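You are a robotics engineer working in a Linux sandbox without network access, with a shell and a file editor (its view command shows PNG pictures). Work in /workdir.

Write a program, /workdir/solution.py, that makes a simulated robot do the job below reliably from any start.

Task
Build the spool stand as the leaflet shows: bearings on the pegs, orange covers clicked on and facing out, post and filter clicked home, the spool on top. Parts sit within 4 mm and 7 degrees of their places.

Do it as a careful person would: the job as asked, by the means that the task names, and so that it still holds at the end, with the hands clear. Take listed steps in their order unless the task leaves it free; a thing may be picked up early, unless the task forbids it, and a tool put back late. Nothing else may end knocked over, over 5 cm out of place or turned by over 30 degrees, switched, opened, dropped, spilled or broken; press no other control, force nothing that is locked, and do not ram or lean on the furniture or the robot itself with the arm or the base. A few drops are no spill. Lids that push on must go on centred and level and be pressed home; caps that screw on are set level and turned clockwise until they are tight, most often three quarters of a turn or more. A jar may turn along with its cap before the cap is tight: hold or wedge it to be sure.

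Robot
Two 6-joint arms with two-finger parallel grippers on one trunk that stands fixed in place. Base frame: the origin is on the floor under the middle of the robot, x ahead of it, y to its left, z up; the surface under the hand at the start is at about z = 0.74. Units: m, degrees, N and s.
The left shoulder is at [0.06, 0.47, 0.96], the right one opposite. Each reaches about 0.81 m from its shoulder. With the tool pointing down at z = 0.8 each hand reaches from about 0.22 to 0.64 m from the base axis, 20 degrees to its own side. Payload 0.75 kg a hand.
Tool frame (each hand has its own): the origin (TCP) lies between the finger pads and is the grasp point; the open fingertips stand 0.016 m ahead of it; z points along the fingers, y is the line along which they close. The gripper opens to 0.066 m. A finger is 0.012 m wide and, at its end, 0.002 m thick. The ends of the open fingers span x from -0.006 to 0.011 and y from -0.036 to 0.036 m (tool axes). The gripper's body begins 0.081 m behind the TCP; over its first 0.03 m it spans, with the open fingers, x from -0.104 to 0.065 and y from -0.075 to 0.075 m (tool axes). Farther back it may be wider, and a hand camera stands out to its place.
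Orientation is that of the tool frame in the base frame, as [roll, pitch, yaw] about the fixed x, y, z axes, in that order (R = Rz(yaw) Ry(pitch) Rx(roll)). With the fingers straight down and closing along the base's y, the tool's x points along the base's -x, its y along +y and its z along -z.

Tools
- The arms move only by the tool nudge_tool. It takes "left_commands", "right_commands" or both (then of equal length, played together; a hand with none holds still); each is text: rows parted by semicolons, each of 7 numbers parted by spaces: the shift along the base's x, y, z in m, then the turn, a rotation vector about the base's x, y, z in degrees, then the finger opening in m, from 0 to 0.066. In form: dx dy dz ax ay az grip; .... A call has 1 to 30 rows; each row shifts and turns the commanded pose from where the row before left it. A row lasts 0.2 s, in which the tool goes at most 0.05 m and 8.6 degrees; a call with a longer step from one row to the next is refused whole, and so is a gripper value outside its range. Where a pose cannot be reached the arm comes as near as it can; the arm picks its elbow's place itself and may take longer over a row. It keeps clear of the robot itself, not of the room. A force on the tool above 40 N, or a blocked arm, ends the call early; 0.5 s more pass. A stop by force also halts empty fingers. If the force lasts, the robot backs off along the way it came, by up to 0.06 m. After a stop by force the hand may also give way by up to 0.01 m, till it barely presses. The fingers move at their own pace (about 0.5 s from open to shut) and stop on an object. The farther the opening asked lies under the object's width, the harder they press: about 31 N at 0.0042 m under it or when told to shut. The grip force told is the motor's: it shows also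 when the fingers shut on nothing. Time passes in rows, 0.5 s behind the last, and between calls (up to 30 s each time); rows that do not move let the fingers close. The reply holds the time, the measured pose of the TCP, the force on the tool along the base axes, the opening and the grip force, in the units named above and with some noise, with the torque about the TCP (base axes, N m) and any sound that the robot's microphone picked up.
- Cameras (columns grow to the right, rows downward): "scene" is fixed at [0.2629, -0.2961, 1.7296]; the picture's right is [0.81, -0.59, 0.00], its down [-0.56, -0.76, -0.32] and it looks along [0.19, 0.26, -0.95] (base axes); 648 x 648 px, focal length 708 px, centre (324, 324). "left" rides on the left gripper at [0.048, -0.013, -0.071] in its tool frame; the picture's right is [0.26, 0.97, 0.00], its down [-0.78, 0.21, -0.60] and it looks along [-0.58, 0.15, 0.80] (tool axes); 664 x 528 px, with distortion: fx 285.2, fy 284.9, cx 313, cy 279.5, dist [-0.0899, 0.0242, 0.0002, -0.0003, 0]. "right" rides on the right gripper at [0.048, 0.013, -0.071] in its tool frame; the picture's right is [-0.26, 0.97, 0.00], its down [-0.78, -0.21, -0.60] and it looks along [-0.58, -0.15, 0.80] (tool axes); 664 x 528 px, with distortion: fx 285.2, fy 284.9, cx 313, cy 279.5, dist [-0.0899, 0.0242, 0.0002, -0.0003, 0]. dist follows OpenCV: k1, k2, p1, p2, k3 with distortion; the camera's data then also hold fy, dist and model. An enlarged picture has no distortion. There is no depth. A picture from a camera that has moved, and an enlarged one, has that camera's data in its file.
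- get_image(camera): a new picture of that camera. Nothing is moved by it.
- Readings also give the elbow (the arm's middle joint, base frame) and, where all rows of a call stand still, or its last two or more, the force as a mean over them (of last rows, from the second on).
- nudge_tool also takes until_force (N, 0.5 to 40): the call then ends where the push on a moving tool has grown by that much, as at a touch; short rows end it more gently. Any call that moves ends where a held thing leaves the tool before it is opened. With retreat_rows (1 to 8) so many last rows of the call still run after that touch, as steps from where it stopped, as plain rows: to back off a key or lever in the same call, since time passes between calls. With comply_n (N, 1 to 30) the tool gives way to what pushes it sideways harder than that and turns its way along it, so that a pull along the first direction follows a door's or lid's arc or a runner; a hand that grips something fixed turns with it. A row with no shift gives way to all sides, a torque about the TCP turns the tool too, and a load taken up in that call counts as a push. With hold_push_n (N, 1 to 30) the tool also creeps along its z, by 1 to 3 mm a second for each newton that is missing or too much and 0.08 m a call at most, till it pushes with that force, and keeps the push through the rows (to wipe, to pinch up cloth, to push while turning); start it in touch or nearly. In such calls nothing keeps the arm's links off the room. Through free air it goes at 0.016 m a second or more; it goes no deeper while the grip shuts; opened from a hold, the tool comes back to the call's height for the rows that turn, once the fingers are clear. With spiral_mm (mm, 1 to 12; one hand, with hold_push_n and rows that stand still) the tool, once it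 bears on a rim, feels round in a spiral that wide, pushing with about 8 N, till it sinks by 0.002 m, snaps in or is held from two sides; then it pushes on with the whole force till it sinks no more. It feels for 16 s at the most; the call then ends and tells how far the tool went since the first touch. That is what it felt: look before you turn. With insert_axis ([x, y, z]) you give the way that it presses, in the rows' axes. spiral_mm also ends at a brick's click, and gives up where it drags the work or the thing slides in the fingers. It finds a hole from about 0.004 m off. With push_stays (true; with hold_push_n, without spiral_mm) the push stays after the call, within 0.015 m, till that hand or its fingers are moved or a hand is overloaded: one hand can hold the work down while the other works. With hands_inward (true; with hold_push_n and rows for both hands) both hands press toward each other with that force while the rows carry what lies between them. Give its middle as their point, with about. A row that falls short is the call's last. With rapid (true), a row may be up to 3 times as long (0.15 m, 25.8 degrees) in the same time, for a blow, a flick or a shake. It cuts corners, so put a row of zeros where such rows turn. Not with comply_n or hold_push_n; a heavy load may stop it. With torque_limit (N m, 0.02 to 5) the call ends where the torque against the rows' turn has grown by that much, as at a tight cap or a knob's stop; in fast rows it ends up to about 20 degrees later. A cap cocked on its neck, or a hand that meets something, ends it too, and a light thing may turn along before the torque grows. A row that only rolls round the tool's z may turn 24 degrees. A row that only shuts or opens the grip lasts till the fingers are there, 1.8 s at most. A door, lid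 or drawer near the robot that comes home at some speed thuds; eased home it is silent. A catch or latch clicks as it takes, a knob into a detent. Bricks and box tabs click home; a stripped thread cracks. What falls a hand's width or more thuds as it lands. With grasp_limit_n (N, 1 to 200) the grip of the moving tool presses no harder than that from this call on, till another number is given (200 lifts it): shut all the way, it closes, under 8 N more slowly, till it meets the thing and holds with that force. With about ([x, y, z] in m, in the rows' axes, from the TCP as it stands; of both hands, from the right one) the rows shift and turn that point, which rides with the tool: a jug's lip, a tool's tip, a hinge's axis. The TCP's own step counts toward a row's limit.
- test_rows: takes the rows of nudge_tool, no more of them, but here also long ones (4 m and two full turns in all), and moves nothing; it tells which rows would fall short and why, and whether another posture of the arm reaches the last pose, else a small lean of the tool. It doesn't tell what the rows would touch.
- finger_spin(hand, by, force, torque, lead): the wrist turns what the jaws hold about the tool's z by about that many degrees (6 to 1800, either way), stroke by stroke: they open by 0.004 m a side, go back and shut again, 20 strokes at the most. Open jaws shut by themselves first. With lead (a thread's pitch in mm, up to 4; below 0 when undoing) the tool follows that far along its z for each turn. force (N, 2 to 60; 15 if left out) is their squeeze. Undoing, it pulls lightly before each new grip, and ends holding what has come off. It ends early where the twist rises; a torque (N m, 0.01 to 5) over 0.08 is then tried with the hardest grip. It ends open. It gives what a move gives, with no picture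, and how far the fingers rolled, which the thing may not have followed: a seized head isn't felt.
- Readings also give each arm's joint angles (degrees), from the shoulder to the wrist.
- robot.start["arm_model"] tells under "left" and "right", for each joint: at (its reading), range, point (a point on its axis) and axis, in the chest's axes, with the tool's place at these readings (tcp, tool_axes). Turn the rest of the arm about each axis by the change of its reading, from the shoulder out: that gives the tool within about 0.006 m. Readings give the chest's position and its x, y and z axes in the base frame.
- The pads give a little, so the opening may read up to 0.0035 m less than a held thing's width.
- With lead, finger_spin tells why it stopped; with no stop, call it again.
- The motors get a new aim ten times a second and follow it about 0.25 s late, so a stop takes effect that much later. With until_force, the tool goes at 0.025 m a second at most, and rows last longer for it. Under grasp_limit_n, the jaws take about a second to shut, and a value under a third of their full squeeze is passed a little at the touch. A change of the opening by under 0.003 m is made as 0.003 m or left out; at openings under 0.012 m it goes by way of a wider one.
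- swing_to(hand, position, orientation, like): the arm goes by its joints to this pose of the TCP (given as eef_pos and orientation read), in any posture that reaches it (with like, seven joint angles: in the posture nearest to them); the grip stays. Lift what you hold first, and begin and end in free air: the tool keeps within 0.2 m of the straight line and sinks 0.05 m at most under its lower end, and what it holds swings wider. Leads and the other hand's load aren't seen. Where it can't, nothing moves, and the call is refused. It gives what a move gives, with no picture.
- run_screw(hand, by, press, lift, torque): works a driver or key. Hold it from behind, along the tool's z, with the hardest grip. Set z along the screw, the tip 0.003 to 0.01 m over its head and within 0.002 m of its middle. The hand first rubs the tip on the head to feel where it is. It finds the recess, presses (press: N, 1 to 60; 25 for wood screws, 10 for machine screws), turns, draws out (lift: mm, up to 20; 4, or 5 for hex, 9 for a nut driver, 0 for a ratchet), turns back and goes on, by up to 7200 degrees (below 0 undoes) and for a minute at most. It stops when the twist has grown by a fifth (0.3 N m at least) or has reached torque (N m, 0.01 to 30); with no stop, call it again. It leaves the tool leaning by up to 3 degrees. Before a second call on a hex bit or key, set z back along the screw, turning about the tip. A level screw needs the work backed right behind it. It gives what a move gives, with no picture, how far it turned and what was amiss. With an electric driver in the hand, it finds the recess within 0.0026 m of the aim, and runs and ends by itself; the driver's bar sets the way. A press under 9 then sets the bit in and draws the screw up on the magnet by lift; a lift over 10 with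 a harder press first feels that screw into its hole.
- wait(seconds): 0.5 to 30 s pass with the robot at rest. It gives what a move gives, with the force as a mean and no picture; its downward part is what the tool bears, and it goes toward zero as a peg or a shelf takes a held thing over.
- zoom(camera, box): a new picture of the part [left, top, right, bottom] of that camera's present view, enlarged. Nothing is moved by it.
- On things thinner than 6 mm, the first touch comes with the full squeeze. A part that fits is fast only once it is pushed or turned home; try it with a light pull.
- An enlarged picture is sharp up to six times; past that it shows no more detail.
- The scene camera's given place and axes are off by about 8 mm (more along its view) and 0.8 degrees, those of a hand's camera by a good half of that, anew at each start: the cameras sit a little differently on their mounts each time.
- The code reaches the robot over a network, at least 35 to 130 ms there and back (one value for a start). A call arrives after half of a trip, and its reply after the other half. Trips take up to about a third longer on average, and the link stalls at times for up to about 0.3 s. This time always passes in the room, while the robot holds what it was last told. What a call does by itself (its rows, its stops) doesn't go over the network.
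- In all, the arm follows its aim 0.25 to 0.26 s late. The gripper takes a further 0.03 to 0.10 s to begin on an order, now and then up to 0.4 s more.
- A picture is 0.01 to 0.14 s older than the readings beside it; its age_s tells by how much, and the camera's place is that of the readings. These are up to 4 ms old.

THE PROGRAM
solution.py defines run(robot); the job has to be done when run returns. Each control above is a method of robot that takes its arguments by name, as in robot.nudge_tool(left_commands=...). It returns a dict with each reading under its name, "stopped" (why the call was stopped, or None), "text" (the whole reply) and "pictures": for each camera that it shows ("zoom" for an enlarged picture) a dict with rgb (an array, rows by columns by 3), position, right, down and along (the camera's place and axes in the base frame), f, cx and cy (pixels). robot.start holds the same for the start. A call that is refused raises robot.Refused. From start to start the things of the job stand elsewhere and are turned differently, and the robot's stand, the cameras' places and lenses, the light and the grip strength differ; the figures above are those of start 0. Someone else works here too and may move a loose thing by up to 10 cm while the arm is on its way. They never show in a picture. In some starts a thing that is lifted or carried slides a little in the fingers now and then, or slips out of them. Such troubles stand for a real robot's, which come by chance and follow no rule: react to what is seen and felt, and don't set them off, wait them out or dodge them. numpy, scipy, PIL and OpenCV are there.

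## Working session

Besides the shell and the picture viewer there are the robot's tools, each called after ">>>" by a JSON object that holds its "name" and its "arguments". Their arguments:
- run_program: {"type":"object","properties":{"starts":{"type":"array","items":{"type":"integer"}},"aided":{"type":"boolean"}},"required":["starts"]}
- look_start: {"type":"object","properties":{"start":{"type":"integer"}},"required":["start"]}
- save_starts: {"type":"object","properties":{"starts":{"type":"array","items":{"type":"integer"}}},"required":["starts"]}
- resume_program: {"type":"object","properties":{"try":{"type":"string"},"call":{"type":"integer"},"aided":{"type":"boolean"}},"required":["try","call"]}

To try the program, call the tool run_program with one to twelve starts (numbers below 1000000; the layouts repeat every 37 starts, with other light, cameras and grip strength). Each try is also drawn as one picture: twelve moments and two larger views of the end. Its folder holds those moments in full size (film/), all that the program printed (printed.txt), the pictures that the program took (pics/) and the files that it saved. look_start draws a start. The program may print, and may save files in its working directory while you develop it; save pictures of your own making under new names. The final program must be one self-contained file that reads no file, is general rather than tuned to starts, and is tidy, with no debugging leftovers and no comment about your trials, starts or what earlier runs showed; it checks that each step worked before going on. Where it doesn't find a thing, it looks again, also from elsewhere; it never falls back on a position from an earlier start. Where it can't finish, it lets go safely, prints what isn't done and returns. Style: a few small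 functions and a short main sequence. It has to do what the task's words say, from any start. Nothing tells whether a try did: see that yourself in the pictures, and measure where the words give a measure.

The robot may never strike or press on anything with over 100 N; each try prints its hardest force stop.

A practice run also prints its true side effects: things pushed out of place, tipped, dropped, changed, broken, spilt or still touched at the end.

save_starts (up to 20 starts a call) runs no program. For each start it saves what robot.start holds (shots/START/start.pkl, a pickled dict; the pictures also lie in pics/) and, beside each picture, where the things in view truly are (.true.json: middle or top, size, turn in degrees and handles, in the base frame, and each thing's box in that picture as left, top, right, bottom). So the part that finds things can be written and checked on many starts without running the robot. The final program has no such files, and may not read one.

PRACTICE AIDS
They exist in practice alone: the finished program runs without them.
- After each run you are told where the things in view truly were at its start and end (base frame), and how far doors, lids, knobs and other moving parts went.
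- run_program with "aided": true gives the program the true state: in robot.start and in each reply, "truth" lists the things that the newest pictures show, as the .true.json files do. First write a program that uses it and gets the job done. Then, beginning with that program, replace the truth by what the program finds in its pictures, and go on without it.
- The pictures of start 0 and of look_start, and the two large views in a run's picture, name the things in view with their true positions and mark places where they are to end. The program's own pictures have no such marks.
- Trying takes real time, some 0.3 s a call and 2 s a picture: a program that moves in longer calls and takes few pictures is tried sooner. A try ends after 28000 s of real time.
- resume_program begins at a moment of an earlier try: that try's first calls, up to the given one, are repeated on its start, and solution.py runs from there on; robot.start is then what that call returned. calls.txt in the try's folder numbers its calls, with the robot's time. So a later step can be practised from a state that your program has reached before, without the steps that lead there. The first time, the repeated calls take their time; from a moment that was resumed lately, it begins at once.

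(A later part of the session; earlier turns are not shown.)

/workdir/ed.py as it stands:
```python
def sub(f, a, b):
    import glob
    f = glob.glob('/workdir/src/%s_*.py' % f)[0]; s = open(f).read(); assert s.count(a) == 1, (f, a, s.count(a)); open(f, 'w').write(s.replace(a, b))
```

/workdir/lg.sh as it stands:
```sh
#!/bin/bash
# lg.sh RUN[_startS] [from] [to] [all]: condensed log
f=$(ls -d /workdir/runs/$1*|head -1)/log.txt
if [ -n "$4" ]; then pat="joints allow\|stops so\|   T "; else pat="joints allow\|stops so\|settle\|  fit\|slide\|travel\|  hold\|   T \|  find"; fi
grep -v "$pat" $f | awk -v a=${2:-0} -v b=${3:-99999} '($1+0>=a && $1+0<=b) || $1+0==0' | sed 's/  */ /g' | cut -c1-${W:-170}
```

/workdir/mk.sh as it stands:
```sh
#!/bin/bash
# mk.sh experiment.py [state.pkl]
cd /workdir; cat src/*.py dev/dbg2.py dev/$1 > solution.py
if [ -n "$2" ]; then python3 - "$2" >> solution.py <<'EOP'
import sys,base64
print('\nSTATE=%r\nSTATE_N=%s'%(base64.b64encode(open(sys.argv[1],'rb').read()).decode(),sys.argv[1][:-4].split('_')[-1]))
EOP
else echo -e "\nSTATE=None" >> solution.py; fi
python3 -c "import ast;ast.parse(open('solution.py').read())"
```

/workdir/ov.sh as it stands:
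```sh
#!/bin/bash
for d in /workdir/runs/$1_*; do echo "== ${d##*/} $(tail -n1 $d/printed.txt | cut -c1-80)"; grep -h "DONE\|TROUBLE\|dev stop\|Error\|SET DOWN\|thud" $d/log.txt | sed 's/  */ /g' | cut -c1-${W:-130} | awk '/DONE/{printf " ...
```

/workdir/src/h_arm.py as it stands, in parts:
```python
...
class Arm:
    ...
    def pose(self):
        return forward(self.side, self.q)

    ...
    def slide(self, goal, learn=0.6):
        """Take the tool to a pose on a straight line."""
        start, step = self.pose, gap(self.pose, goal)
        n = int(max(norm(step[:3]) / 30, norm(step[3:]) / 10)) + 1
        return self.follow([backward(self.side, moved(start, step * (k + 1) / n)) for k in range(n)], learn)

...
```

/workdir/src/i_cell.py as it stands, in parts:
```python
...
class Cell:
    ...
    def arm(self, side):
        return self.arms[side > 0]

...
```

```bash
cd /workdir && for s in 12 18; do echo == $s; grep -A14 "DRAG" runs/042_start$s/log.txt | grep -v "   T \|   T0" | sed 's/  */ /g' | cut -c1-170; done
```

```text
== 12
 49 84 DRAG [ 279.3 -161.3 744.8]
 50 86 travel right [ 297.6 -189.6 819.3] miss [-1.7 -0.1 -0.8 0.1 0.3 -0. ] q [ 50. 18. 116. 0. 46. -0.]
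 51 86 fit f013 cov 0.97
 52 86 slide right [ 297.4 -188.9 791.3] miss [ 1.8 -0.6 0.2 -0.1 -0.2 -0.1] F [1.3 0.7 4.8]
 53 86 settle right True miss [ 0.7 0.3 0.4 0.5 0.4 -0. ] F [ 0.2 0.9 -2.4]
 54 86 fit f014 cov 0.97
 55 86 slide right [ 297.7 -188.3 769.3] miss [ 0. -0.7 0.3 0.3 -0.3 0. ] F [1.3 1.6 3.8]
 55 86 settle right True miss [ 0. -0.7 0.3 0.3 -0.3 0. ] F [1.3 1.6 3.8]
 56 86 fit f015 cov 0.97
 57 86 settle right True miss [ 0.2 -0.4 0.1 0.7 -0.4 0. ] F [-2.4 -1.9 4.7]
 58 86 slide right [ 297.9 -188.3 757.2] miss [ 0.6 0.4 8.3 0.3 -0.3 0. ] F [-5.5 -5.1 26.1]
 59 86 slide right [ 358.5 -153.3 757.2] miss [ 0.5 5.6 8.5 0.6 -0.6 -0. ] F [-11.2 -9.1 18.4]
 60 86 slide right [ 358.5 -153.3 809.2] miss [ 2.4 -0.1 0.7 0.1 -0.3 -0.4] F [ 1.1 0.9 -8.8]
 60 86 TROUBLE the cover had to be dragged within reach first < drag < drag
--
 94 108 DRAG [424.7 168.1 750.5]
 95 110 travel left [438.8 179.3 816.8] miss [ 2.8 2.5 5.7 -0.2 -0.3 0.5] q [37. 34. 86. -0. 59. 45.]
 96 110 fit f018 fra 0.93 L[-0.2 -0.1 1.4 0.2 0.2 -0. ]
 97 110 slide left [438.4 179.4 788.8] miss [-0.2 -2.7 -1.4 -0.2 -0.2 0.1] F [ 2.4 -2.2 4.5]
 99 110 settle left False miss [ 0.5 -0.9 0.5 0.6 -0.2 0.1] F [-3.5 2.4 -5.7]
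 100 110 fit f019 fra 0.95
 101 110 slide left [438.6 179.7 766.7] miss [ 1.1 -0.3 0.4 0.2 0.1 -0.1] F [ 3.3 -2.5 3. ]
 102 110 settle left True miss [-0.5 -0.2 0.6 0.3 0.6 -0.1] F [-7.5 5.6 -0.1]
 103 110 fit f020 fra 0.93
 103 110 settle left True miss [-0.5 -0.3 0.8 0.5 0.5 -0.1] F [-7.5 5.6 -0.1]
 104 110 slide left [438.1 179.6 755.5] miss [ 1.5 -1.1 7.6 -0.4 -0.4 -0. ] F [-11. 8.9 16. ]
 105 110 slide left [377.5 214.6 755.5] miss [ 6.5 -6.1 7.4 -1.3 -1.3 0. ] F [10.2 -7.6 1.8]
 106 110 slide left [377.5 214.6 807.5] miss [ 1. -1.9 -0.2 -0.2 -0.3 0.1] F [-1.6 1.4 -7.1]
 106 110 TROUBLE the frame had to be dragged within reach first < drag < drag
--
 140 133 DRAG [ 307. -511.9 750.2]
 141 134 travel left [ 290. 400. 1040.] miss [ 0.3 3.2 4.4 -0.1 -0.2 0.2] q [ 17. -25. 117. -1. 84. 17.]
 142 134 travel right [ 304.9 -510.2 831.2] miss [-0.5 -0.9 -0.4 -0.2 0.4 -0. ] q [ -9. -1. 141. -0. 40. 45.]
 143 134 fit f023 fil 0.83 fil[ 2.7 1. -0. -0.1 0.2 0.4] R[ 0.5 -1.9 -3.4 -3.9 -0.2 0.1]
 144 135 slide right [ 307.8 -509. 803.1] miss [-0.4 -0.2 0.5 0. -0.4 0.5] F [-8. -0.5 4.2]
 144 135 settle right True miss [-0.4 -0.2 0.5 0. -0.4 0.5] F [-8. -0.5 4.2]
 145 135 fit f024 fil 0.71 fil[-2.7 -3.1 -0.5 -0.5 0.4 -1.9] R[ 0. 0.2 -3.4 -0.7 0.1 -0. ]
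 146 135 slide right [ 305.2 -511.9 780.6] miss [-0.4 0.8 3.8 -0.3 -0.1 0.2] F [-4.8 0. 33.5]
 147 135 > stopped in row 3 (right hand): the force on the tool passed its limit at 40 N (the readings are from after the stop); the commanded pose is now the measured on
 147 135 TROUBLE the right arm was stopped: stopped in row 3 (right hand): the force on the tool passed its limit at 40 N (the readings are from after the stop); the comm
== 18
 48 86 DRAG [342.4 -71.1 745.5]
 49 89 travel right [378.7 -60.2 820. ] miss [-2.9 0.9 1.1 0.1 -0.1 0.1] q [52. 42. 73. -0. 66. 0.]
 50 89 fit f013 cov 0.97
 51 89 slide right [379.1 -60.3 792. ] miss [ 1.1 -2.5 -3.4 -0.5 0.3 -0. ] F [-6.8 -8.3 3.1]
 52 89 settle right True miss [ 0.3 0.8 -0.4 0.3 0.5 0.1] F [ 6. 7.8 -6.5]
 53 89 fit f014 cov 0.96
 54 89 slide right [378.8 -60.2 769.9] miss [ 1.5 1.6 3.1 0.4 -0.3 0. ] F [2.4 1.6 4.8]
 55 89 settle right True miss [-0.3 0.5 0.4 -0. 0.2 0. ] F [-5. -7.6 2.5]
 56 89 fit f015 cov 0.96
 56 89 settle right True miss [-0.3 0.1 0.7 -0.3 -0.1 -0.1] F [-5. -7.6 2.5]
 57 89 slide right [378.5 -59.7 758.5] miss [ 1.2 1.6 7.6 0.6 -0.4 0.1] F [ 0.9 1.1 14.4]
 58 89 slide right [317.9 -94.7 758.5] miss [ 7.3 3.2 8.2 1.7 -1.1 -0.5] F [8.7 9.8 2.2]
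 59 89 slide right [317.9 -94.7 810.5] miss [ 0.6 0.7 -2.1 0.2 -0.2 -0.1] F [ 1. 0.9 -7.2]
 59 89 TROUBLE the cover had to be dragged within reach first < drag < drag
--
 93 111 DRAG [471.6 -42.3 750.5]
 94 113 travel right [471.4 -87.6 830.3] miss [ 0.4 0.1 4. 0.3 -0.2 -0.1] q [43. 43. 69. 0. 58. 0.]
 95 113 fit f018 fra 0.93 fra[-0.9 -0.1 0. -0. 0. -0. ]
 96 113 slide right [474. -84.3 802.8] miss [-1.5 1.1 -1.3 -0. -0. 0.3] F [-10.2 -9.5 2.3]
 98 113 settle right False miss [-0.3 0.6 -1.3 -0.1 -0.3 -0.1] F [-1.6 -1.4 -0.8]
 99 113 fit f019 fra 0.93
 100 113 slide right [476.7 -81.7 781.1] miss [ 0.7 -0.2 -0.5 -0.1 -0.2 -0.1] F [-11.6 -10. 2.4]
 100 113 settle right True miss [ 0.7 -0.2 -0.5 -0.1 -0.2 -0.1] F [-11.6 -10. 2.4]
 101 113 fit f020 fra 0.87
 101 113 settle right True miss [ 0.9 -0.4 -0.6 -0. -0.2 -0. ] F [-11.6 -10. 2.4]
 102 113 slide right [477.3 -81.9 768.5] miss [ 1.8 1.9 9.4 0.5 -0.5 0. ] F [-10.1 -10. 14.3]
 103 113 slide right [ 416.7 -116.9 768.5] miss [ 0.6 -0.4 -0.6 -0. 0.1 0.3] F [12.5 9.3 -5.4]
 104 113 slide right [ 416.7 -116.9 820.5] miss [-1.7 0.2 -2.5 -0.5 0.4 -0.1] F [ 1. -0.3 -7.1]
 104 113 TROUBLE the frame had to be dragged within reach first < drag < drag
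--
 138 136 DRAG [ 317.1 -435.9 750.1]
 139 136 travel right [ 328.9 -435.3 831.1] miss [-2. -3.1 1.1 0.4 -0.1 -0.3] q [ 6. 2. 137. 1. 41. -1.]
 140 136 fit f023 fil 0.90 fil[ 0.9 1. -0. -0. 0.1 0.5] R[ 0.7 -0.6 -1.8 -0. -0.9 0. ]
 141 136 slide right [ 329.9 -434.2 803. ] miss [ 0.9 0.8 -2.3 -0.3 -0.4 0.1] F [-7.4 -1.6 4. ]
 143 136 settle right True miss [-0.5 -0.7 -0.1 -0.4 -0. 0.2] F [-4.6 -0.5 3.8]
 144 137 fit f024 fil 0.92
 145 137 slide right [ 329.8 -433.9 781.1] miss [-0.1 -1.5 1.2 -0. -0.1 0.2] F [2.5 0.7 4.8]
 147 137 settle right True miss [-0.2 0.2 -0.4 0.7 -0.1 0.1] F [ 2.6 0.1 -3.4]
 148 137 fit f025 fil 0.86
 152 137 settle right True miss [ 0.5 -0.5 -0.7 0.7 -0.2 -0.1] F [-1.7 0.8 3.5]
 153 137 > stopped in row 3 (right hand): the force on the tool passed its limit at 49 N (the readings are from after the stop); the commanded pose is now the measured on
 153 137 TROUBLE the right arm was stopped: stopped in row 3 (right hand): the force on the tool passed its limit at 49 N (the readings are from after the stop); the comm
```

```bash
cd /workdir && python3 - <<'EOF'
from ed import sub
sub('j',"""    for step in (-12 * Z, way - 12 * Z, way + 40 * Z):
        arm.slide(pose(step) @ start, 0)
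""","""    for depth in range(4, 13, 2):
        arm.slide(pose(-depth * Z) @ start, 0)
        if arm.force[2] > 12:
            break
    for step in (way - depth * Z, way + 40 * Z):
        arm.slide(pose(step) @ start, 0)
""")
EOF
echo "MAXT[0] = 8" > dev/m8.py; ./mk.sh m8.py; df -h /workdir | tail -1; du -sh runs
```

```text
/dev/vda        252G  6.4G   75G   8% /
4.9G	runs
```

>>> {"name": "run_program", "arguments": {"starts": [3,5,6,12,14,15,17,18,19,0], "aided": true}}

```text
start 3: the program ran to its end; ended at 2838 s after 1714 calls; force stops 0; side effects: none; picture: runs/043_start3/film.png
truly, at the start (base frame, m): stand base middle [0.433, -0.296, 0.756], turned -88.0 degrees; roller frame middle [0.624, -0.304, 0.75], turned -106.0 degrees; ball bearing middle [0.455, -0.033, 0.755], turned -69.0 degrees; ball bearing middle [0.473, -0.081, 0.755], turned -69.0 degrees; roller frame middle [0.499, 0.084, 0.75], turned -102.0 degrees; ball bearing middle [0.492, -0.13, 0.755], turned -69.0 degrees; ball bearing middle [0.51, -0.178, 0.755], turned -69.0 degrees; small spool middle [0.492, -0.521, 0.817], turned 27.0 degrees; frame cover middle [0.636, -0.058, 0.744], turned -87.0 degrees; frame cover middle [0.382, 0.157, 0.744], turned 70.0 degrees; guide post middle [0.372, -0.45, 0.78], turned -99.0 degrees; dust filter middle [0.31, -0.522, 0.751], turned 108.0 degrees; post holder middle [0.372, -0.45, 0.749], turned -99.0 degrees; spool chock middle [0.492, -0.521, 0.75], turned -63.0 degrees; bearing rack middle [0.482, -0.106, 0.748], turned -69.0 degrees
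truly, at the end (base frame, m): stand base middle [0.434, -0.298, 0.756], turned -88.0 degrees; roller frame middle [0.456, -0.277, 0.779], turned -178.0 degrees; ball bearing middle [0.416, -0.276, 0.789], turned -174.0 degrees; ball bearing middle [0.496, -0.274, 0.789], turned -4.0 degrees; roller frame middle [0.457, -0.318, 0.779], turned 2.0 degrees; ball bearing middle [0.497, -0.318, 0.789], turned 1.0 degrees; ball bearing middle [0.418, -0.321, 0.789], turned 177.0 degrees; small spool middle [0.492, -0.521, 0.817], turned 27.0 degrees; frame cover middle [0.325, -0.029, 0.754], turned 45.0 degrees; frame cover middle [0.458, -0.328, 0.788], turned -178.0 degrees; guide post middle [0.372, -0.45, 0.78], turned -99.0 degrees; dust filter middle [0.31, -0.522, 0.751], turned 108.0 degrees; post holder middle [0.372, -0.45, 0.749], turned -99.0 degrees; brown carton right bottom flap middle [0.338, 0.605, 0.744], turned to -0.0 degrees (shut 90.0, open 0.0); red tape gun middle [0.464, 0.399, 0.769], turned 10.0 degrees; brown carton back bottom flap middle [0.334, 0.635, 0.751], turned to 0.0 degrees (shut 90.0, open 0.0)
truly, parts that move: brown carton right bottom flap turns from 90 (shut) to 0 (open) degrees: -0 at the start, -0 to -0 on the way, -0 at the end; brown carton right wall turns from 90 (shut) to 0 (open) degrees: 2 at the start, 2 to 2 on the way, 2 at the end; brown carton back bottom flap turns from 90 (shut) to 0 (open) degrees: 0 at the start, 0 to 0 on the way, 0 at the end; brown carton back wall turns from 90 (shut) to 0 (open) degrees: 178 at the start, 178 to 178 on the way, 178 at the end; brown carton right top flap turns from 90 (shut) to 0 (open) degrees: -0 at the start, -0 to -0 on the way, -0 at the end
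Trying again: the cover does not go in.
Trying again: the cover had to be dragged within reach first.
Trying again: the cover does not go in.
Trying again: the cover does not go in.
Trying again: the cover is not where it was.
Trying again: the cover does not go in.
Trying again: the base is not where it was.
RuntimeError('dev stop')

start 5: the program ran to its end; ended at 1912 s after 1287 calls; force stops 0; side effects: none; picture: runs/043_start5/film.png
truly, at the start (base frame, m): stand base middle [0.446, -0.138, 0.756], turned -82.0 degrees; roller frame middle [0.379, 0.032, 0.75], turned 50.0 degrees; ball bearing middle [0.525, 0.211, 0.755], turned -87.0 degrees; ball bearing middle [0.527, 0.159, 0.755], turned -87.0 degrees; roller frame middle [0.505, 0.332, 0.75], turned -69.0 degrees; ball bearing middle [0.53, 0.107, 0.755], turned -87.0 degrees; ball bearing middle [0.533, 0.055, 0.755], turned -87.0 degrees; small spool middle [0.46, -0.284, 0.817], turned -10.0 degrees; frame cover middle [0.285, -0.007, 0.744], turned 86.0 degrees; frame cover middle [0.304, 0.187, 0.744], turned -23.0 degrees; guide post middle [0.313, -0.287, 0.78], turned -87.0 degrees; dust filter middle [0.373, -0.431, 0.751], turned 101.0 degrees; bearing rack middle [0.529, 0.133, 0.748], turned -87.0 degrees; post holder middle [0.313, -0.287, 0.749], turned -87.0 degrees; spool chock middle [0.46, -0.284, 0.75], turned -100.0 degrees
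truly, at the end (base frame, m): stand base middle [0.446, -0.14, 0.756], turned -83.0 degrees; roller frame middle [0.466, -0.117, 0.779], turned -173.0 degrees; ball bearing middle [0.432, -0.165, 0.789], turned 7.0 degrees; ball bearing middle [0.511, -0.155, 0.789], turned 0.0 degrees; roller frame middle [0.471, -0.158, 0.779], turned 7.0 degrees; ball bearing middle [0.505, -0.111, 0.789], turned 20.0 degrees; ball bearing middle [0.426, -0.121, 0.789], turned 13.0 degrees; small spool middle [0.469, -0.139, 0.859], turned 19.0 degrees; frame cover middle [0.472, -0.168, 0.788], turned -173.0 degrees; frame cover middle [0.464, -0.107, 0.788], turned 7.0 degrees; guide post middle [0.373, -0.15, 0.79], turned -84.0 degrees; dust filter middle [0.373, -0.15, 0.831], turned 97.0 degrees; post holder middle [0.313, -0.287, 0.749], turned -87.0 degrees; red tape gun middle [0.414, 0.549, 0.769], turned 10.0 degrees; spool chock middle [0.46, -0.284, 0.75], turned -100.0 degrees
Trying again: the frame does not go in.
The spool stand is built.

start 6: the program ran to its end; ended at 1803 s after 1046 calls; force stops 0; side effects: none; picture: runs/043_start6/film.png
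truly, at the start (base frame, m): stand base middle [0.507, -0.273, 0.756], turned 17.0 degrees; roller frame middle [0.421, -0.062, 0.75], turned -85.0 degrees; ball bearing middle [0.52, 0.055, 0.755], turned -76.0 degrees; ball bearing middle [0.532, 0.005, 0.755], turned -76.0 degrees; roller frame middle [0.3, 0.152, 0.75], turned -144.0 degrees; ball bearing middle [0.544, -0.046, 0.755], turned -76.0 degrees; ball bearing middle [0.557, -0.096, 0.755], turned -76.0 degrees; small spool middle [0.513, -0.479, 0.817], turned 19.0 degrees; frame cover middle [0.299, -0.204, 0.744], turned 55.0 degrees; frame cover middle [0.341, -0.047, 0.744], turned 81.0 degrees; guide post middle [0.373, -0.45, 0.78], turned -80.0 degrees; dust filter middle [0.286, -0.326, 0.751], turned -61.0 degrees; post holder middle [0.373, -0.45, 0.749], turned -80.0 degrees; spool chock middle [0.513, -0.479, 0.75], turned -71.0 degrees; bearing rack middle [0.538, -0.02, 0.748], turned -76.0 degrees; red tape gun middle [0.414, 0.399, 0.769], turned 10.0 degrees
truly, at the end (base frame, m): stand base middle [0.509, -0.272, 0.756], turned 15.0 degrees; roller frame middle [0.483, -0.256, 0.779], turned -75.0 degrees; ball bearing middle [0.535, -0.283, 0.789], turned -78.0 degrees; ball bearing middle [0.492, -0.295, 0.789], turned -79.0 degrees; roller frame middle [0.522, -0.245, 0.779], turned 105.0 degrees; ball bearing middle [0.471, -0.217, 0.789], turned 101.0 degrees; ball bearing middle [0.513, -0.206, 0.789], turned 101.0 degrees; small spool middle [0.504, -0.25, 0.859], turned 112.0 degrees; frame cover middle [0.473, -0.258, 0.788], turned 105.0 degrees; frame cover middle [0.532, -0.242, 0.788], turned 105.0 degrees; guide post middle [0.528, -0.343, 0.79], turned 15.0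 degrees; dust filter middle [0.528, -0.343, 0.831], turned -164.0 degrees; red tape gun middle [0.414, 0.399, 0.769], turned 10.0 degrees; post holder middle [0.375, -0.45, 0.749], turned -79.0 degrees; brown carton right bottom flap middle [0.288, 0.605, 0.744], turned to -0.0 degrees (shut 90.0, open 0.0); brown carton right wall middle [0.37, 0.605, 0.744], turned to 2.0 degrees (shut 90.0, open 0.0)
truly, parts that move: brown carton right bottom flap turns from 90 (shut) to 0 (open) degrees: -0 at the start, -0 to -0 on the way, -0 at the end; brown carton right wall turns from 90 (shut) to 0 (open) degrees: 2 at the start, 2 to 2 on the way, 2 at the end; brown carton back bottom flap turns from 90 (shut) to 0 (open) degrees: 0 at the start, 0 to 0 on the way, 0 at the end
The spool stand is built.

start 12: the program ran to its end; ended at 1852 s after 1134 calls; force stops 0; side effects: none; picture: runs/043_start12/film.png
truly, at the start (base frame, m): stand base middle [0.485, -0.214, 0.756], turned 138.0 degrees; roller frame middle [0.422, 0.167, 0.75], turned 136.0 degrees; ball bearing middle [0.555, 0.155, 0.755], turned -99.0 degrees; ball bearing middle [0.547, 0.104, 0.755], turned -99.0 degrees; roller frame middle [0.379, -0.021, 0.75], turned 99.0 degrees; ball bearing middle [0.538, 0.052, 0.755], turned -99.0 degrees; ball bearing middle [0.53, 0.001, 0.755], turned -99.0 degrees; small spool middle [0.439, -0.404, 0.817], turned 10.0 degrees; frame cover middle [0.278, -0.161, 0.744], turned -63.0 degrees; frame cover middle [0.243, 0.088, 0.744], turned 96.0 degrees; guide post middle [0.273, -0.368, 0.78], turned -95.0 degrees; dust filter middle [0.306, -0.508, 0.751], turned 134.0 degrees; bearing rack middle [0.543, 0.078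, 0.748], turned -99.0 degrees; post holder middle [0.273, -0.368, 0.749], turned -95.0 degrees; spool chock middle [0.439, -0.404, 0.75], turned -80.0 degrees; red tape gun middle [0.414, 0.449, 0.769], turned 10.0 degrees
truly, at the end (base frame, m): stand base middle [0.487, -0.214, 0.756], turned 137.0 degrees; roller frame middle [0.457, -0.217, 0.779], turned -133.0 degrees; ball bearing middle [0.483, -0.186, 0.789], turned -150.0 degrees; ball bearing middle [0.428, -0.245, 0.789], turned -137.0 degrees; roller frame middle [0.487, -0.245, 0.779], turned 47.0 degrees; ball bearing middle [0.461, -0.275, 0.789], turned -130.0 degrees; ball bearing middle [0.515, -0.217, 0.789], turned -130.0 degrees; small spool middle [0.472, -0.231, 0.859], turned 49.0 degrees; frame cover middle [0.449, -0.21, 0.788], turned -133.0 degrees; frame cover middle [0.494, -0.252, 0.788], turned 47.0 degrees; guide post middle [0.537, -0.16, 0.79], turned -43.0 degrees; dust filter middle [0.537, -0.16, 0.831], turned 137.0 degrees; post holder middle [0.274, -0.367, 0.749], turned -96.0 degrees; red tape gun middle [0.414, 0.449, 0.769], turned 10.0 degrees; spool chock middle [0.439, -0.405, 0.75], turned -80.0 degrees; brown carton right bottom flap middle [0.288, 0.655, 0.744], turned to -0.0 degrees (shut 90.0, open 0.0)
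truly, parts that move: brown carton right bottom flap turns from 90 (shut) to 0 (open) degrees: -0 at the start, -0 to -0 on the way, -0 at the end; brown carton right wall turns from 90 (shut) to 0 (open) degrees: 2 at the start, 2 to 2 on the way, 2 at the end; brown carton right top flap turns from 90 (shut) to 0 (open) degrees: -0 at the start, -0 to -0 on the way, -0 at the end; brown carton back bottom flap turns from 90 (shut) to 0 (open) degrees: 0 at the start, 0 to 0 on the way, 0 at the end
Trying again: the cover is not where it was.
The spool stand is built.

start 14: the program ran to its end; ended at 2160 s after 1348 calls; force stops 0; side effects: none; picture: runs/043_start14/film.png
truly, at the start (base frame, m): stand base middle [0.558, -0.166, 0.756], turned -1.0 degrees; roller frame middle [0.352, -0.16, 0.75], turned -18.0 degrees; ball bearing middle [0.493, 0.199, 0.755], turned -113.0 degrees; ball bearing middle [0.473, 0.151, 0.755], turned -113.0 degrees; roller frame middle [0.581, 0.248, 0.75], turned -98.0 degrees; ball bearing middle [0.453, 0.103, 0.755], turned -113.0 degrees; ball bearing middle [0.432, 0.056, 0.755], turned -113.0 degrees; small spool middle [0.537, -0.421, 0.817], turned 11.0 degrees; frame cover middle [0.349, -0.022, 0.744], turned -100.0 degrees; frame cover middle [0.311, 0.117, 0.744], turned 65.0 degrees; guide post middle [0.333, -0.351, 0.78], turned -98.0 degrees; dust filter middle [0.306, -0.247, 0.751], turned -36.0 degrees; bearing rack middle [0.463, 0.127, 0.748], turned -113.0 degrees; post holder middle [0.333, -0.351, 0.749], turned -98.0 degrees; spool chock middle [0.537, -0.421, 0.75], turned -79.0 degrees; red tape gun middle [0.464, 0.499, 0.769], turned 10.0 degrees
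truly, at the end (base frame, m): stand base middle [0.564, -0.162, 0.756], turned -4.0 degrees; roller frame middle [0.587, -0.141, 0.779], turned 86.0 degrees; ball bearing middle [0.585, -0.181, 0.789], turned 80.0 degrees; ball bearing middle [0.591, -0.101, 0.789], turned -93.0 degrees; roller frame middle [0.545, -0.138, 0.779], turned -94.0 degrees; ball bearing middle [0.547, -0.098, 0.789], turned -97.0 degrees; ball bearing middle [0.541, -0.178, 0.789], turned -91.0 degrees; small spool middle [0.567, -0.14, 0.859], turned 94.0 degrees; frame cover middle [0.535, -0.137, 0.788], turned -94.0 degrees; frame cover middle [0.597, -0.142, 0.788], turned 86.0 degrees; guide post middle [0.559, -0.236, 0.79], turned 176.0 degrees; dust filter middle [0.559, -0.236, 0.831], turned 176.0 degrees; post holder middle [0.334, -0.352, 0.749], turned -98.0 degrees; red tape gun middle [0.464, 0.499, 0.769], turned 10.0 degrees; spool chock middle [0.537, -0.421, 0.75], turned -79.0 degrees; brown carton right bottom flap middle [0.337, 0.705, 0.744], turned to -0.0 degrees (shut 90.0, open 0.0)
truly, parts that move: brown carton right bottom flap turns from 90 (shut) to 0 (open) degrees: -0 at the start, -0 to -0 on the way, -0 at the end
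Trying again: the bearing is not where it should be.
Trying again: the bearing does not go in.
The spool stand is built.

start 15: the program ran to its end; ended at 1945 s after 1186 calls; force stops 0; side effects: none; picture: runs/043_start15/film.png
truly, at the start (base frame, m): stand base middle [0.527, -0.205, 0.756], turned 94.0 degrees; roller frame middle [0.414, -0.019, 0.75], turned -133.0 degrees; ball bearing middle [0.602, 0.13, 0.755], turned -120.0 degrees; ball bearing middle [0.576, 0.085, 0.755], turned -120.0 degrees; roller frame middle [0.376, 0.163, 0.75], turned 127.0 degrees; ball bearing middle [0.549, 0.04, 0.755], turned -120.0 degrees; ball bearing middle [0.523, -0.005, 0.755], turned -120.0 degrees; small spool middle [0.454, -0.432, 0.817], turned 25.0 degrees; frame cover middle [0.335, -0.157, 0.744], turned -142.0 degrees; frame cover middle [0.499, 0.264, 0.744], turned 55.0 degrees; guide post middle [0.296, -0.291, 0.78], turned -97.0 degrees; dust filter middle [0.363, -0.531, 0.751], turned -27.0 degrees; bearing rack middle [0.563, 0.062, 0.748], turned -120.0 degrees; post holder middle [0.296, -0.291, 0.749], turned -97.0 degrees; red tape gun middle [0.464, 0.499, 0.769], turned 10.0 degrees; spool chock middle [0.454, -0.432, 0.75], turned -65.0 degrees
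truly, at the end (base frame, m): stand base middle [0.527, -0.207, 0.756], turned 94.0 degrees; roller frame middle [0.506, -0.229, 0.779], turned 4.0 degrees; ball bearing middle [0.543, -0.184, 0.789], turned 2.0 degrees; ball bearing middle [0.463, -0.189, 0.789], turned 3.0 degrees; roller frame middle [0.503, -0.188, 0.779], turned -176.0 degrees; ball bearing middle [0.466, -0.233, 0.789], turned -8.0 degrees; small spool middle [0.504, -0.208, 0.859], turned -131.0 degrees; frame cover middle [0.507, -0.239, 0.788], turned -176.0 degrees; frame cover middle [0.502, -0.178, 0.788], turned -176.0 degrees; guide post middle [0.6, -0.202, 0.79], turned -86.0 degrees; dust filter middle [0.6, -0.202, 0.831], turned 94.0 degrees; post holder middle [0.296, -0.292, 0.749], turned -97.0 degrees; spool chock middle [0.454, -0.432, 0.75], turned -65.0 degrees; red tape gun middle [0.464, 0.499, 0.769], turned 10.0 degrees; brown carton right bottom flap middle [0.338, 0.705, 0.744], turned to -0.0 degrees (shut 90.0, open 0.0); brown carton right wall middle [0.42, 0.705, 0.744], turned to 2.0 degrees (shut 90.0, open 0.0)
truly, parts that move: brown carton right bottom flap turns from 90 (shut) to 0 (open) degrees: -0 at the start, -0 to -0 on the way, -0 at the end; brown carton right wall turns from 90 (shut) to 0 (open) degrees: 2 at the start, 2 to 2 on the way, 2 at the end
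Trying again: the cover is not where it was.
Trying again: the filter has to be taken in another way.
The spool stand is built.

start 17: the program ran to its end; ended at 1657 s after 978 calls; force stops 0; side effects: none; picture: runs/043_start17/film.png
truly, at the start (base frame, m): stand base middle [0.481, -0.293, 0.756], turned 166.0 degrees; roller frame middle [0.398, -0.087, 0.75], turned -86.0 degrees; ball bearing middle [0.537, 0.103, 0.755], turned -94.0 degrees; ball bearing middle [0.533, 0.051, 0.755], turned -94.0 degrees; roller frame middle [0.304, -0.191, 0.75], turned -89.0 degrees; ball bearing middle [0.53, -0.001, 0.755], turned -94.0 degrees; ball bearing middle [0.526, -0.053, 0.755], turned -94.0 degrees; small spool middle [0.459, -0.482, 0.817], turned 28.0 degrees; frame cover middle [0.435, 0.052, 0.744], turned -9.0 degrees; frame cover middle [0.268, 0.104, 0.744], turned -109.0 degrees; guide post middle [0.335, -0.464, 0.78], turned -71.0 degrees; dust filter middle [0.307, -0.637, 0.751], turned 147.0 degrees; post holder middle [0.335, -0.464, 0.749], turned -71.0 degrees; spool chock middle [0.459, -0.482, 0.75], turned -62.0 degrees; leaflet middle [0.758, -0.211, 0.873], turned -73.0 degrees; bearing rack middle [0.531, 0.025, 0.748], turned -94.0 degrees
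truly, at the end (base frame, m): stand base middle [0.481, -0.293, 0.756], turned 166.0 degrees; roller frame middle [0.496, -0.32, 0.779], turned 76.0 degrees; ball bearing middle [0.463, -0.27, 0.789], turned -114.0 degrees; ball bearing middle [0.445, -0.348, 0.789], turned -108.0 degrees; roller frame middle [0.456, -0.31, 0.779], turned -104.0 degrees; ball bearing middle [0.507, -0.281, 0.789], turned -105.0 degrees; small spool middle [0.476, -0.315, 0.859], turned -105.0 degrees; frame cover middle [0.506, -0.322, 0.788], turned 76.0 degrees; frame cover middle [0.446, -0.307, 0.788], turned 76.0 degrees; guide post middle [0.498, -0.221, 0.79], turned -14.0 degrees; dust filter middle [0.498, -0.221, 0.831], turned -14.0 degrees; red tape gun middle [0.414, 0.399, 0.769], turned 10.0 degrees; post holder middle [0.338, -0.463, 0.749], turned -71.0 degrees; spool chock middle [0.459, -0.482, 0.75], turned -62.0 degrees; brown carton right bottom flap middle [0.288, 0.605, 0.744], turned to -0.0 degrees (shut 90.0, open 0.0); brown carton right wall middle [0.37, 0.605, 0.744], turned to 2.0 degrees (shut 90.0, open 0.0)
truly, parts that move: brown carton right bottom flap turns from 90 (shut) to 0 (open) degrees: -0 at the start, -0 to -0 on the way, -0 at the end; brown carton right wall turns from 90 (shut) to 0 (open) degrees: 2 at the start, 2 to 2 on the way, 2 at the end; brown carton back bottom flap turns from 90 (shut) to 0 (open) degrees: 0 at the start, 0 to 0 on the way, 0 at the end
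The spool stand is built.

start 18: the program ran to its end; ended at 2449 s after 1570 calls; force stops 0; side effects: none; picture: runs/043_start18/film.png
truly, at the start (base frame, m): stand base middle [0.418, -0.229, 0.756], turned 90.0 degrees; roller frame middle [0.465, -0.039, 0.75], turned -96.0 degrees; ball bearing middle [0.541, 0.127, 0.755], turned -82.0 degrees; ball bearing middle [0.548, 0.075, 0.755], turned -82.0 degrees; roller frame middle [0.444, 0.17, 0.75], turned 102.0 degrees; ball bearing middle [0.556, 0.024, 0.755], turned -82.0 degrees; ball bearing middle [0.564, -0.028, 0.755], turned -82.0 degrees; small spool middle [0.599, -0.422, 0.817], turned -18.0 degrees; frame cover middle [0.338, -0.068, 0.744], turned 14.0 degrees; frame cover middle [0.335, 0.164, 0.744], turned 129.0 degrees; guide post middle [0.449, -0.435, 0.78], turned -58.0 degrees; dust filter middle [0.313, -0.43, 0.751], turned -178.0 degrees; bearing rack middle [0.552, 0.05, 0.748], turned -82.0 degrees; post holder middle [0.449, -0.435, 0.749], turned -58.0 degrees; red tape gun middle [0.464, 0.449, 0.769], turned 10.0 degrees; spool chock middle [0.599, -0.422, 0.75], turned -108.0 degrees
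truly, at the end (base frame, m): stand base middle [0.418, -0.231, 0.756], turned 89.0 degrees; roller frame middle [0.395, -0.251, 0.779], turned -1.0 degrees; ball bearing middle [0.435, -0.209, 0.789], turned -180.0 degrees; ball bearing middle [0.355, -0.208, 0.789], turned -178.0 degrees; roller frame middle [0.395, -0.21, 0.779], turned 179.0 degrees; ball bearing middle [0.435, -0.253, 0.789], turned -178.0 degrees; ball bearing middle [0.355, -0.252, 0.789], turned 176.0 degrees; small spool middle [0.395, -0.232, 0.859], turned 5.0 degrees; frame cover middle [0.396, -0.2, 0.789], turned -1.0 degrees; frame cover middle [0.395, -0.261, 0.788], turned 179.0 degrees; guide post middle [0.491, -0.231, 0.79], turned -91.0 degrees; dust filter middle [0.491, -0.231, 0.831], turned -91.0 degrees; post holder middle [0.448, -0.435, 0.749], turned -58.0 degrees; red tape gun middle [0.464, 0.449, 0.769], turned 10.0 degrees; brown carton right wall middle [0.42, 0.655, 0.744], turned to 2.0 degrees (shut 90.0, open 0.0); brown carton back wall middle [0.42, 0.685, 0.751], turned to 178.0 degrees (shut 90.0, open 0.0)
truly, parts that move: brown carton right wall turns from 90 (shut) to 0 (open) degrees: 2 at the start, 2 to 2 on the way, 2 at the end; brown carton back wall turns from 90 (shut) to 0 (open) degrees: 178 at the start, 178 to 178 on the way, 178 at the end; brown carton right bottom flap turns from 90 (shut) to 0 (open) degrees: -0 at the start, -0 to -0 on the way, -0 at the end; brown carton back bottom flap turns from 90 (shut) to 0 (open) degrees: 0 at the start, 0 to 0 on the way, 0 at the end; brown carton right top flap turns from 90 (shut) to 0 (open) degrees: -0 at the start, -0 to -0 on the way, -0 at the end
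Trying again: the bearing does not go in.
Trying again: the bearing does not go in.
Trying again: the bearing does not go in.
The spool stand is built.

start 19: the program ran to its end; ended at 1861 s after 985 calls; force stops 0; side effects: none; picture: runs/043_start19/film.png
truly, at the start (base frame, m): stand base middle [0.495, -0.168, 0.756], turned 179.0 degrees; roller frame middle [0.403, 0.136, 0.75], turned -80.0 degrees; ball bearing middle [0.526, 0.184, 0.755], turned -96.0 degrees; ball bearing middle [0.52, 0.132, 0.755], turned -96.0 degrees; roller frame middle [0.255, 0.28, 0.75], turned -85.0 degrees; ball bearing middle [0.515, 0.08, 0.755], turned -96.0 degrees; ball bearing middle [0.509, 0.029, 0.755], turned -96.0 degrees; small spool middle [0.436, -0.328, 0.817], turned -4.0 degrees; frame cover middle [0.278, 0.112, 0.744], turned -106.0 degrees; frame cover middle [0.3, -0.098, 0.744], turned -173.0 degrees; guide post middle [0.305, -0.195, 0.78], turned -95.0 degrees; dust filter middle [0.384, -0.46, 0.751], turned 125.0 degrees; bearing rack middle [0.517, 0.106, 0.748], turned -96.0 degrees; post holder middle [0.305, -0.195, 0.749], turned -95.0 degrees; spool chock middle [0.436, -0.328, 0.75], turned -94.0 degrees; leaflet middle [0.698, -0.12, 0.873], turned -91.0 degrees
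truly, at the end (base frame, m): stand base middle [0.493, -0.169, 0.756], turned 178.0 degrees; roller frame middle [0.471, -0.191, 0.779], turned -92.0 degrees; ball bearing middle [0.471, -0.151, 0.789], turned -95.0 degrees; ball bearing middle [0.468, -0.231, 0.789], turned 95.0 degrees; roller frame middle [0.513, -0.192, 0.779], turned 88.0 degrees; ball bearing middle [0.513, -0.232, 0.789], turned -87.0 degrees; ball bearing middle [0.515, -0.152, 0.789], turned -91.0 degrees; small spool middle [0.436, -0.328, 0.817], turned -4.0 degrees; frame cover middle [0.529, -0.194, 0.769], turned -87.0 degrees; frame cover middle [0.461, -0.191, 0.788], turned 88.0 degrees; guide post middle [0.305, -0.195, 0.78], turned -95.0 degrees; dust filter middle [0.384, -0.46, 0.751], turned 125.0 degrees; spool chock middle [0.436, -0.328, 0.75], turned -94.0 degrees; red tape gun middle [0.414, 0.549, 0.769], turned 10.0 degrees; post holder middle [0.305, -0.195, 0.749], turned -95.0 degrees
truly, parts that move: brown carton right wall turns from 90 (shut) to 0 (open) degrees: 2 at the start, 2 to 2 on the way, 2 at the end; brown carton right top flap turns from 90 (shut) to 0 (open) degrees: -0 at the start, -0 to -0 on the way, -0 at the end; brown carton right bottom flap turns from 90 (shut) to 0 (open) degrees: -0 at the start, -0 to -0 on the way, -0 at the end
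Trying again: the cover is not where it should be.
Trying again: there is no way to pick up a cover.
Trying again: there is no way to pick up a cover.
Trying again: there is no way to pick up a cover.
Trying again: there is no way to pick up a cover.
Trying again: there is no way to pick up a cover.
Trying again: there is no way to pick up a cover.
RuntimeError('dev stop')

start 0: the program ran to its end; ended at 1680 s after 1050 calls; force stops 0; side effects: none; picture: runs/043_start0/film.png
truly, at the start (base frame, m): stand base middle [0.531, -0.173, 0.756], turned -180.0 degrees; roller frame middle [0.403, -0.016, 0.75], turned -68.0 degrees; ball bearing middle [0.494, 0.248, 0.755], turned -96.0 degrees; ball bearing middle [0.489, 0.196, 0.755], turned -96.0 degrees; roller frame middle [0.367, 0.158, 0.75], turned -85.0 degrees; ball bearing middle [0.484, 0.144, 0.755], turned -96.0 degrees; ball bearing middle [0.478, 0.092, 0.755], turned -96.0 degrees; small spool middle [0.506, -0.36, 0.817], turned 8.0 degrees; frame cover middle [0.36, 0.328, 0.744], turned -129.0 degrees; frame cover middle [0.581, 0.099, 0.744], turned -58.0 degrees; guide post middle [0.277, -0.291, 0.78], turned -121.0 degrees; dust filter middle [0.352, -0.311, 0.751], turned 4.0 degrees; bearing rack middle [0.486, 0.17, 0.748], turned -96.0 degrees; post holder middle [0.277, -0.291, 0.749], turned -121.0 degrees; spool chock middle [0.506, -0.36, 0.75], turned -82.0 degrees
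truly, at the end (base frame, m): stand base middle [0.535, -0.172, 0.756], turned 179.0 degrees; roller frame middle [0.555, -0.195, 0.779], turned 89.0 degrees; ball bearing middle [0.513, -0.154, 0.789], turned -96.0 degrees; ball bearing middle [0.511, -0.234, 0.789], turned -95.0 degrees; roller frame middle [0.513, -0.194, 0.779], turned -91.0 degrees; ball bearing middle [0.556, -0.235, 0.789], turned -87.0 degrees; ball bearing middle [0.557, -0.155, 0.789], turned -87.0 degrees; small spool middle [0.535, -0.194, 0.859], turned 97.0 degrees; frame cover middle [0.503, -0.194, 0.788], turned -91.0 degrees; frame cover middle [0.565, -0.195, 0.788], turned -91.0 degrees; guide post middle [0.536, -0.098, 0.79], turned -1.0 degrees; dust filter middle [0.536, -0.098, 0.831], turned 0.0 degrees; post holder middle [0.276, -0.291, 0.749], turned -121.0 degrees; red tape gun middle [0.414, 0.549, 0.769], turned 10.0 degrees; spool chock middle [0.506, -0.36, 0.75], turned -82.0 degrees; bearing rack middle [0.486, 0.17, 0.748], turned -96.0 degrees
truly, parts that move: brown carton right top flap turns from 90 (shut) to 0 (open) degrees: -0 at the start, -0 to -0 on the way, -0 at the end; brown carton right bottom flap turns from 90 (shut) to 0 (open) degrees: -0 at the start, -0 to -0 on the way, -0 at the end
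Trying again: the frame is not where it was.
The spool stand is built.
```

```bash
cd /workdir; ./ov.sh 043 2>&1 | cut -c1-200
```

```text
== 043_start0 The spool stand is built.
0:120 
 123 84 TROUBLE the frame is not where it was < approach < take
1:244 2:343 3:422 4:523 5:619 6:714 7:831 8:883 9:989 10:1048 
== 043_start12 The spool stand is built.
0:133 1:272 2:364 3:451 4:591 5:689 6:788 
 794 263 TROUBLE the cover is not where it was < approach < take
7:921 8:1022 9:1087 10:1131 
== 043_start14 The spool stand is built.
0:142 1:211 2:303 
 368 157 TROUBLE the bearing is not where it should be < gauge < g
3:471 4:563 5:719 
 902 317 TROUBLE the bearing does not go in < start_in < g
6:1015 7:1115 8:1168 9:1263 10:1346 
== 043_start15 The spool stand is built.
0:155 1:236 2:339 3:433 
 440 156 TROUBLE the cover is not where it was < approach < take
4:581 5:667 6:750 7:859 8:955 
 971 358 SET DOWN right
 971 358 TROUBLE the filter has to be taken in another way < fetch < g
9:1078 10:1183 
== 043_start17 The spool stand is built.
0:135 1:220 2:314 3:414 4:496 5:620 6:706 7:792 8:841 9:932 10:975 
== 043_start18 The spool stand is built.
0:127 1:210 2:312 
 488 173 TROUBLE the bearing does not go in < start_in < g
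 675 235 TROUBLE the bearing does not go in < start_in < g
 876 298 TROUBLE the bearing does not go in < start_in < g
 888 302 SET DOWN left
3:996 4:1111 5:1195 6:1275 7:1366 8:1419 9:1527 10:1567 
== 043_start19 RuntimeError('dev stop')
0:115 1:188 2:285 3:373 4:479 5:567 6:678 
 747 264 TROUBLE the cover is not where it should be < gauge < g
 783 327 TROUBLE there is no way to pick up a cover < choose < drag
 829 376 TROUBLE there is no way to pick up a cover < choose < drag
 859 399 TROUBLE there is no way to pick up a cover < choose < drag
 891 428 TROUBLE there is no way to pick up a cover < choose < drag
 923 458 TROUBLE there is no way to pick up a cover < choose < drag
 953 485 TROUBLE there is no way to pick up a cover < choose < drag
 983 509 TROUBLE there is no way to pick up a cover < choose < drag
 985 509 dev stop

== 043_start3 RuntimeError('dev stop')
0:150 1:243 2:368 3:472 
 657 304 TROUBLE the cover does not go in < start_in < g
4:754 5:841 6:927 
 951 392 TROUBLE the cover had to be dragged within reach first < drag < drag
1179 473 TROUBLE the cover does not go in < start_in < g
1352 537 TROUBLE the cover does not go in < start_in < g
1364 538 SET DOWN right
1395 558 TROUBLE the cover is not where it was < approach < take
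1622 639 TROUBLE the cover does not go in < start_in < g
1663 654 TROUBLE the base is not where it was < sight_stand < offer
1675 655 SET DOWN right
1712 687 TROUBLE a cover is not in sight < pick_one < fetch
1714 687 dev stop

== 043_start5 The spool stand is built.
 282 104 TROUBLE the frame does not go in < start_in < g
0:354 1:431 2:554 3:722 4:810 5:931 6:1027 7:1104 8:1149 9:1241 10:1285 
== 043_start6 The spool stand is built.
0:125 1:200 2:304 3:452 4:546 5:622 6:732 7:835 8:901 9:994 10:1043 
```

```bash
cd /workdir && W=200 ./lg.sh 043_start3 472 760 | cut -c1-160
```

```text
 472 247 DONE 3 bearing
 472 251 route cover 5.4 -1 at [38.6 0. 19. ] z [ 0. 0. -1.] y [0. 1. 0.] w 28 tw 0 => at [ -3.6 -22. 4.5] z [0. 1. 0.] y [ 0. 0. -1.] w 9 tw 0
 483 252 grip left 0 27.0 F [ 1.9 -1.2 -0.1]
 486 252 route cover 4.0 -1 at [39. -0.1 19.2] z [ 0. -0. -1.] y [ 0. 1. -0.] w 28 tw 0 => at [ -3.6 -22. 4.5] z [0. 1. 0.] y [ 0. 0. -1.] w 9 tw 0
 504 254 grip right 0 7.8 F [-2.8 -4. -0.2]
 505 254 grip left 40 40.2 F [-8.2 5. 1.5]
 508 254 route cover 0.5 1 at [ -4.4 -21.8 4.5] z [-0. 1. 0.] y [-0. 0. -1.] w 9 tw 0 => None
 517 257 MISS [ 0.1 1.1 12.5 -2.5 -0.5 0.2] tilt 92 94
 520 259 MISS [ 0.1 -0.8 8.8 0. -0.3 0.2] tilt 94 94
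 524 261 MISS [-0.5 -0.8 6. 1.1 -0.3 0.1] tilt 95 93
 528 263 MISS [-1.3 -0.5 5. 0.1 0.4 0.1] tilt 93 93
 531 264 MISS [-0.5 -0.7 3.9 2.1 -0. 0.2] tilt 94 92
 535 266 MISS [0.3 0.1 3.5 1.4 0.1 1. ] tilt 92 90
 539 268 MISS [-0. -0.1 3.3 0.3 0.5 1. ] tilt 91 91
 543 269 MISS [-0. -0.1 3.4 0.9 0.3 0.9] tilt 91 90
 550 270 MISS [-0.7 -0. 4.4 -0.2 -0.6 0.9] tilt 91 91
 554 272 MISS [-0.1 -0.1 3.3 0.7 0.2 0.8] tilt 91 91
 558 273 MISS [-0.1 -0.1 3.6 1.1 -0.1 0.7] tilt 91 90
 562 275 MISS [-0.1 -0.4 3.6 0.3 -0.2 0.5] tilt 91 90
 569 276 MISS [-0.9 -0.1 4.1 -0.8 -0.3 1.1] tilt 90 91
 576 278 MISS [-0.3 0.1 5.7 0.1 -0.1 0.7] tilt 91 91
 580 279 MISS [0.5 0.2 3.6 0.7 0.1 1. ] tilt 92 91
 584 281 MISS [-0. 0.1 3.4 0.7 0.2 0.9] tilt 91 91
 588 282 MISS [-0.1 -0.2 3.1 0.5 0.4 0.7] tilt 91 90
 595 284 MISS [-0. 0. 3.7 -0.3 -0.2 1.1] tilt 91 91
 599 285 MISS [-0.1 -0. 3.4 0.7 0.1 0.9] tilt 91 90
 603 287 MISS [-0.1 -0.1 3.4 0.2 0.2 0.8] tilt 91 90
 610 289 MISS [-0. -0.1 3.6 -0.2 0. 1.1] tilt 90 91
 617 290 MISS [ 0.2 0.1 4.1 -0.3 -0.2 1. ] tilt 91 91
 621 292 MISS [-0. 0. 3.3 0.9 0.1 0.7] tilt 91 90
 625 294 MISS [-0. -0.1 3.3 0.9 0. 0.6] tilt 91 90
 629 295 MISS [-0.1 -0.1 3.2 0.1 0.3 0.7] tilt 91 91
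 636 297 MISS [ 0.2 -0. 3.7 -0.5 -0.2 1.1] tilt 90 91
 640 299 MISS [ 0.1 -0. 3.3 0.9 0.1 0.6] tilt 91 90
 644 301 MISS [ 0.1 -0. 3.3 0.2 0.2 0.6] tilt 91 90
 651 303 MISS [ 0.1 0.1 4. -0.7 -0.4 0.8] tilt 90 91
 655 304 MISS [-0.1 -0.1 3.3 0.7 0. 0.5] tilt 91 90
 657 304 TROUBLE the cover does not go in < start_in < g
 659 304 grip left 66 65.9 F [-6.9 6.8 3.4]
 660 304 grip left 66 65.9 F [-6.1 5.9 4.3]
 662 304 grip right 0 7.8 F [ 6.8 2.2 -7. ]
 689 319 offsets [-2.2 -0.3 -0.4 5.8 0.3 0.6] [ 0.3 -0.3 0.3 -2.5 -0.2 1.7]
 689 319 SURVEY base[ 437. -302. 759.] choc[ 495. -528. 750.] spoo[ 495. -528. 817.] leaf[ 835. -224. 872.] rack[ 489. -109. 746.] cove[643. -61. 745.] cove[ 28
 689 319 route cover 0.5 1 at [ 4.1 21.7 4.5] z [ 0. -1. -0.] y [-0. 0. -1.] w 9 tw 0 => None
 697 322 MISS [-2.1 1.8 11.3 -2.3 -0.4 0.8] tilt 91 94
 703 324 MISS [-0.3 0.4 7.8 -0.3 0. 0.3] tilt 93 94
 707 326 MISS [-1. 0.4 4.9 0.4 -0. 0.1] tilt 94 93
 711 328 MISS [0.2 0.5 3.6 1.7 0.1 0.6] tilt 93 91
 715 329 MISS [-0.1 0.3 3.3 1.3 -0.1 0.8] tilt 92 91
 719 330 MISS [-0. 0.3 3.3 1.1 0. 0.8] tilt 91 90
 726 332 MISS [-0.1 1. 4. -1.1 -0.4 1.3] tilt 90 91
 730 334 MISS [-0. -0.4 2.8 -0. 1.1 0.5] tilt 91 91
 734 335 MISS [ 0.2 0. 1.6 -0.1 -0.2 0.3] tilt 91 91
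 738 337 MISS [ 0.2 0.1 1.6 0. -0.3 0.2] tilt 91 91
 739 337 grip right 21.8 21.8 F [-1.2 -0.9 -0.4]
 742 339 MISS [ 0. -0.4 1.9 0.1 -0.2 -0.1] tilt 93 93
 751 340 > heard: snap
 751 340 grip right 0 23.4 F [-3.2 -1.8 2.7]
 752 340 grip right 37.400000000000006 37.4 F [-0.5 0.2 0.2]
 754 340 DONE 4 cover
 754 347 route bearing 7.4 -1 at [ 1.7 2.9 15.6] z [-0.2 -0.4 -0.9] y [ 0.9 -0.5 0. ] w 22 tw 0 => at [-9.5 9.5 -2.4] z [ 0.7 -0.7 0.3] y [ 0.7 0.7 -0. ] w 22 t
```

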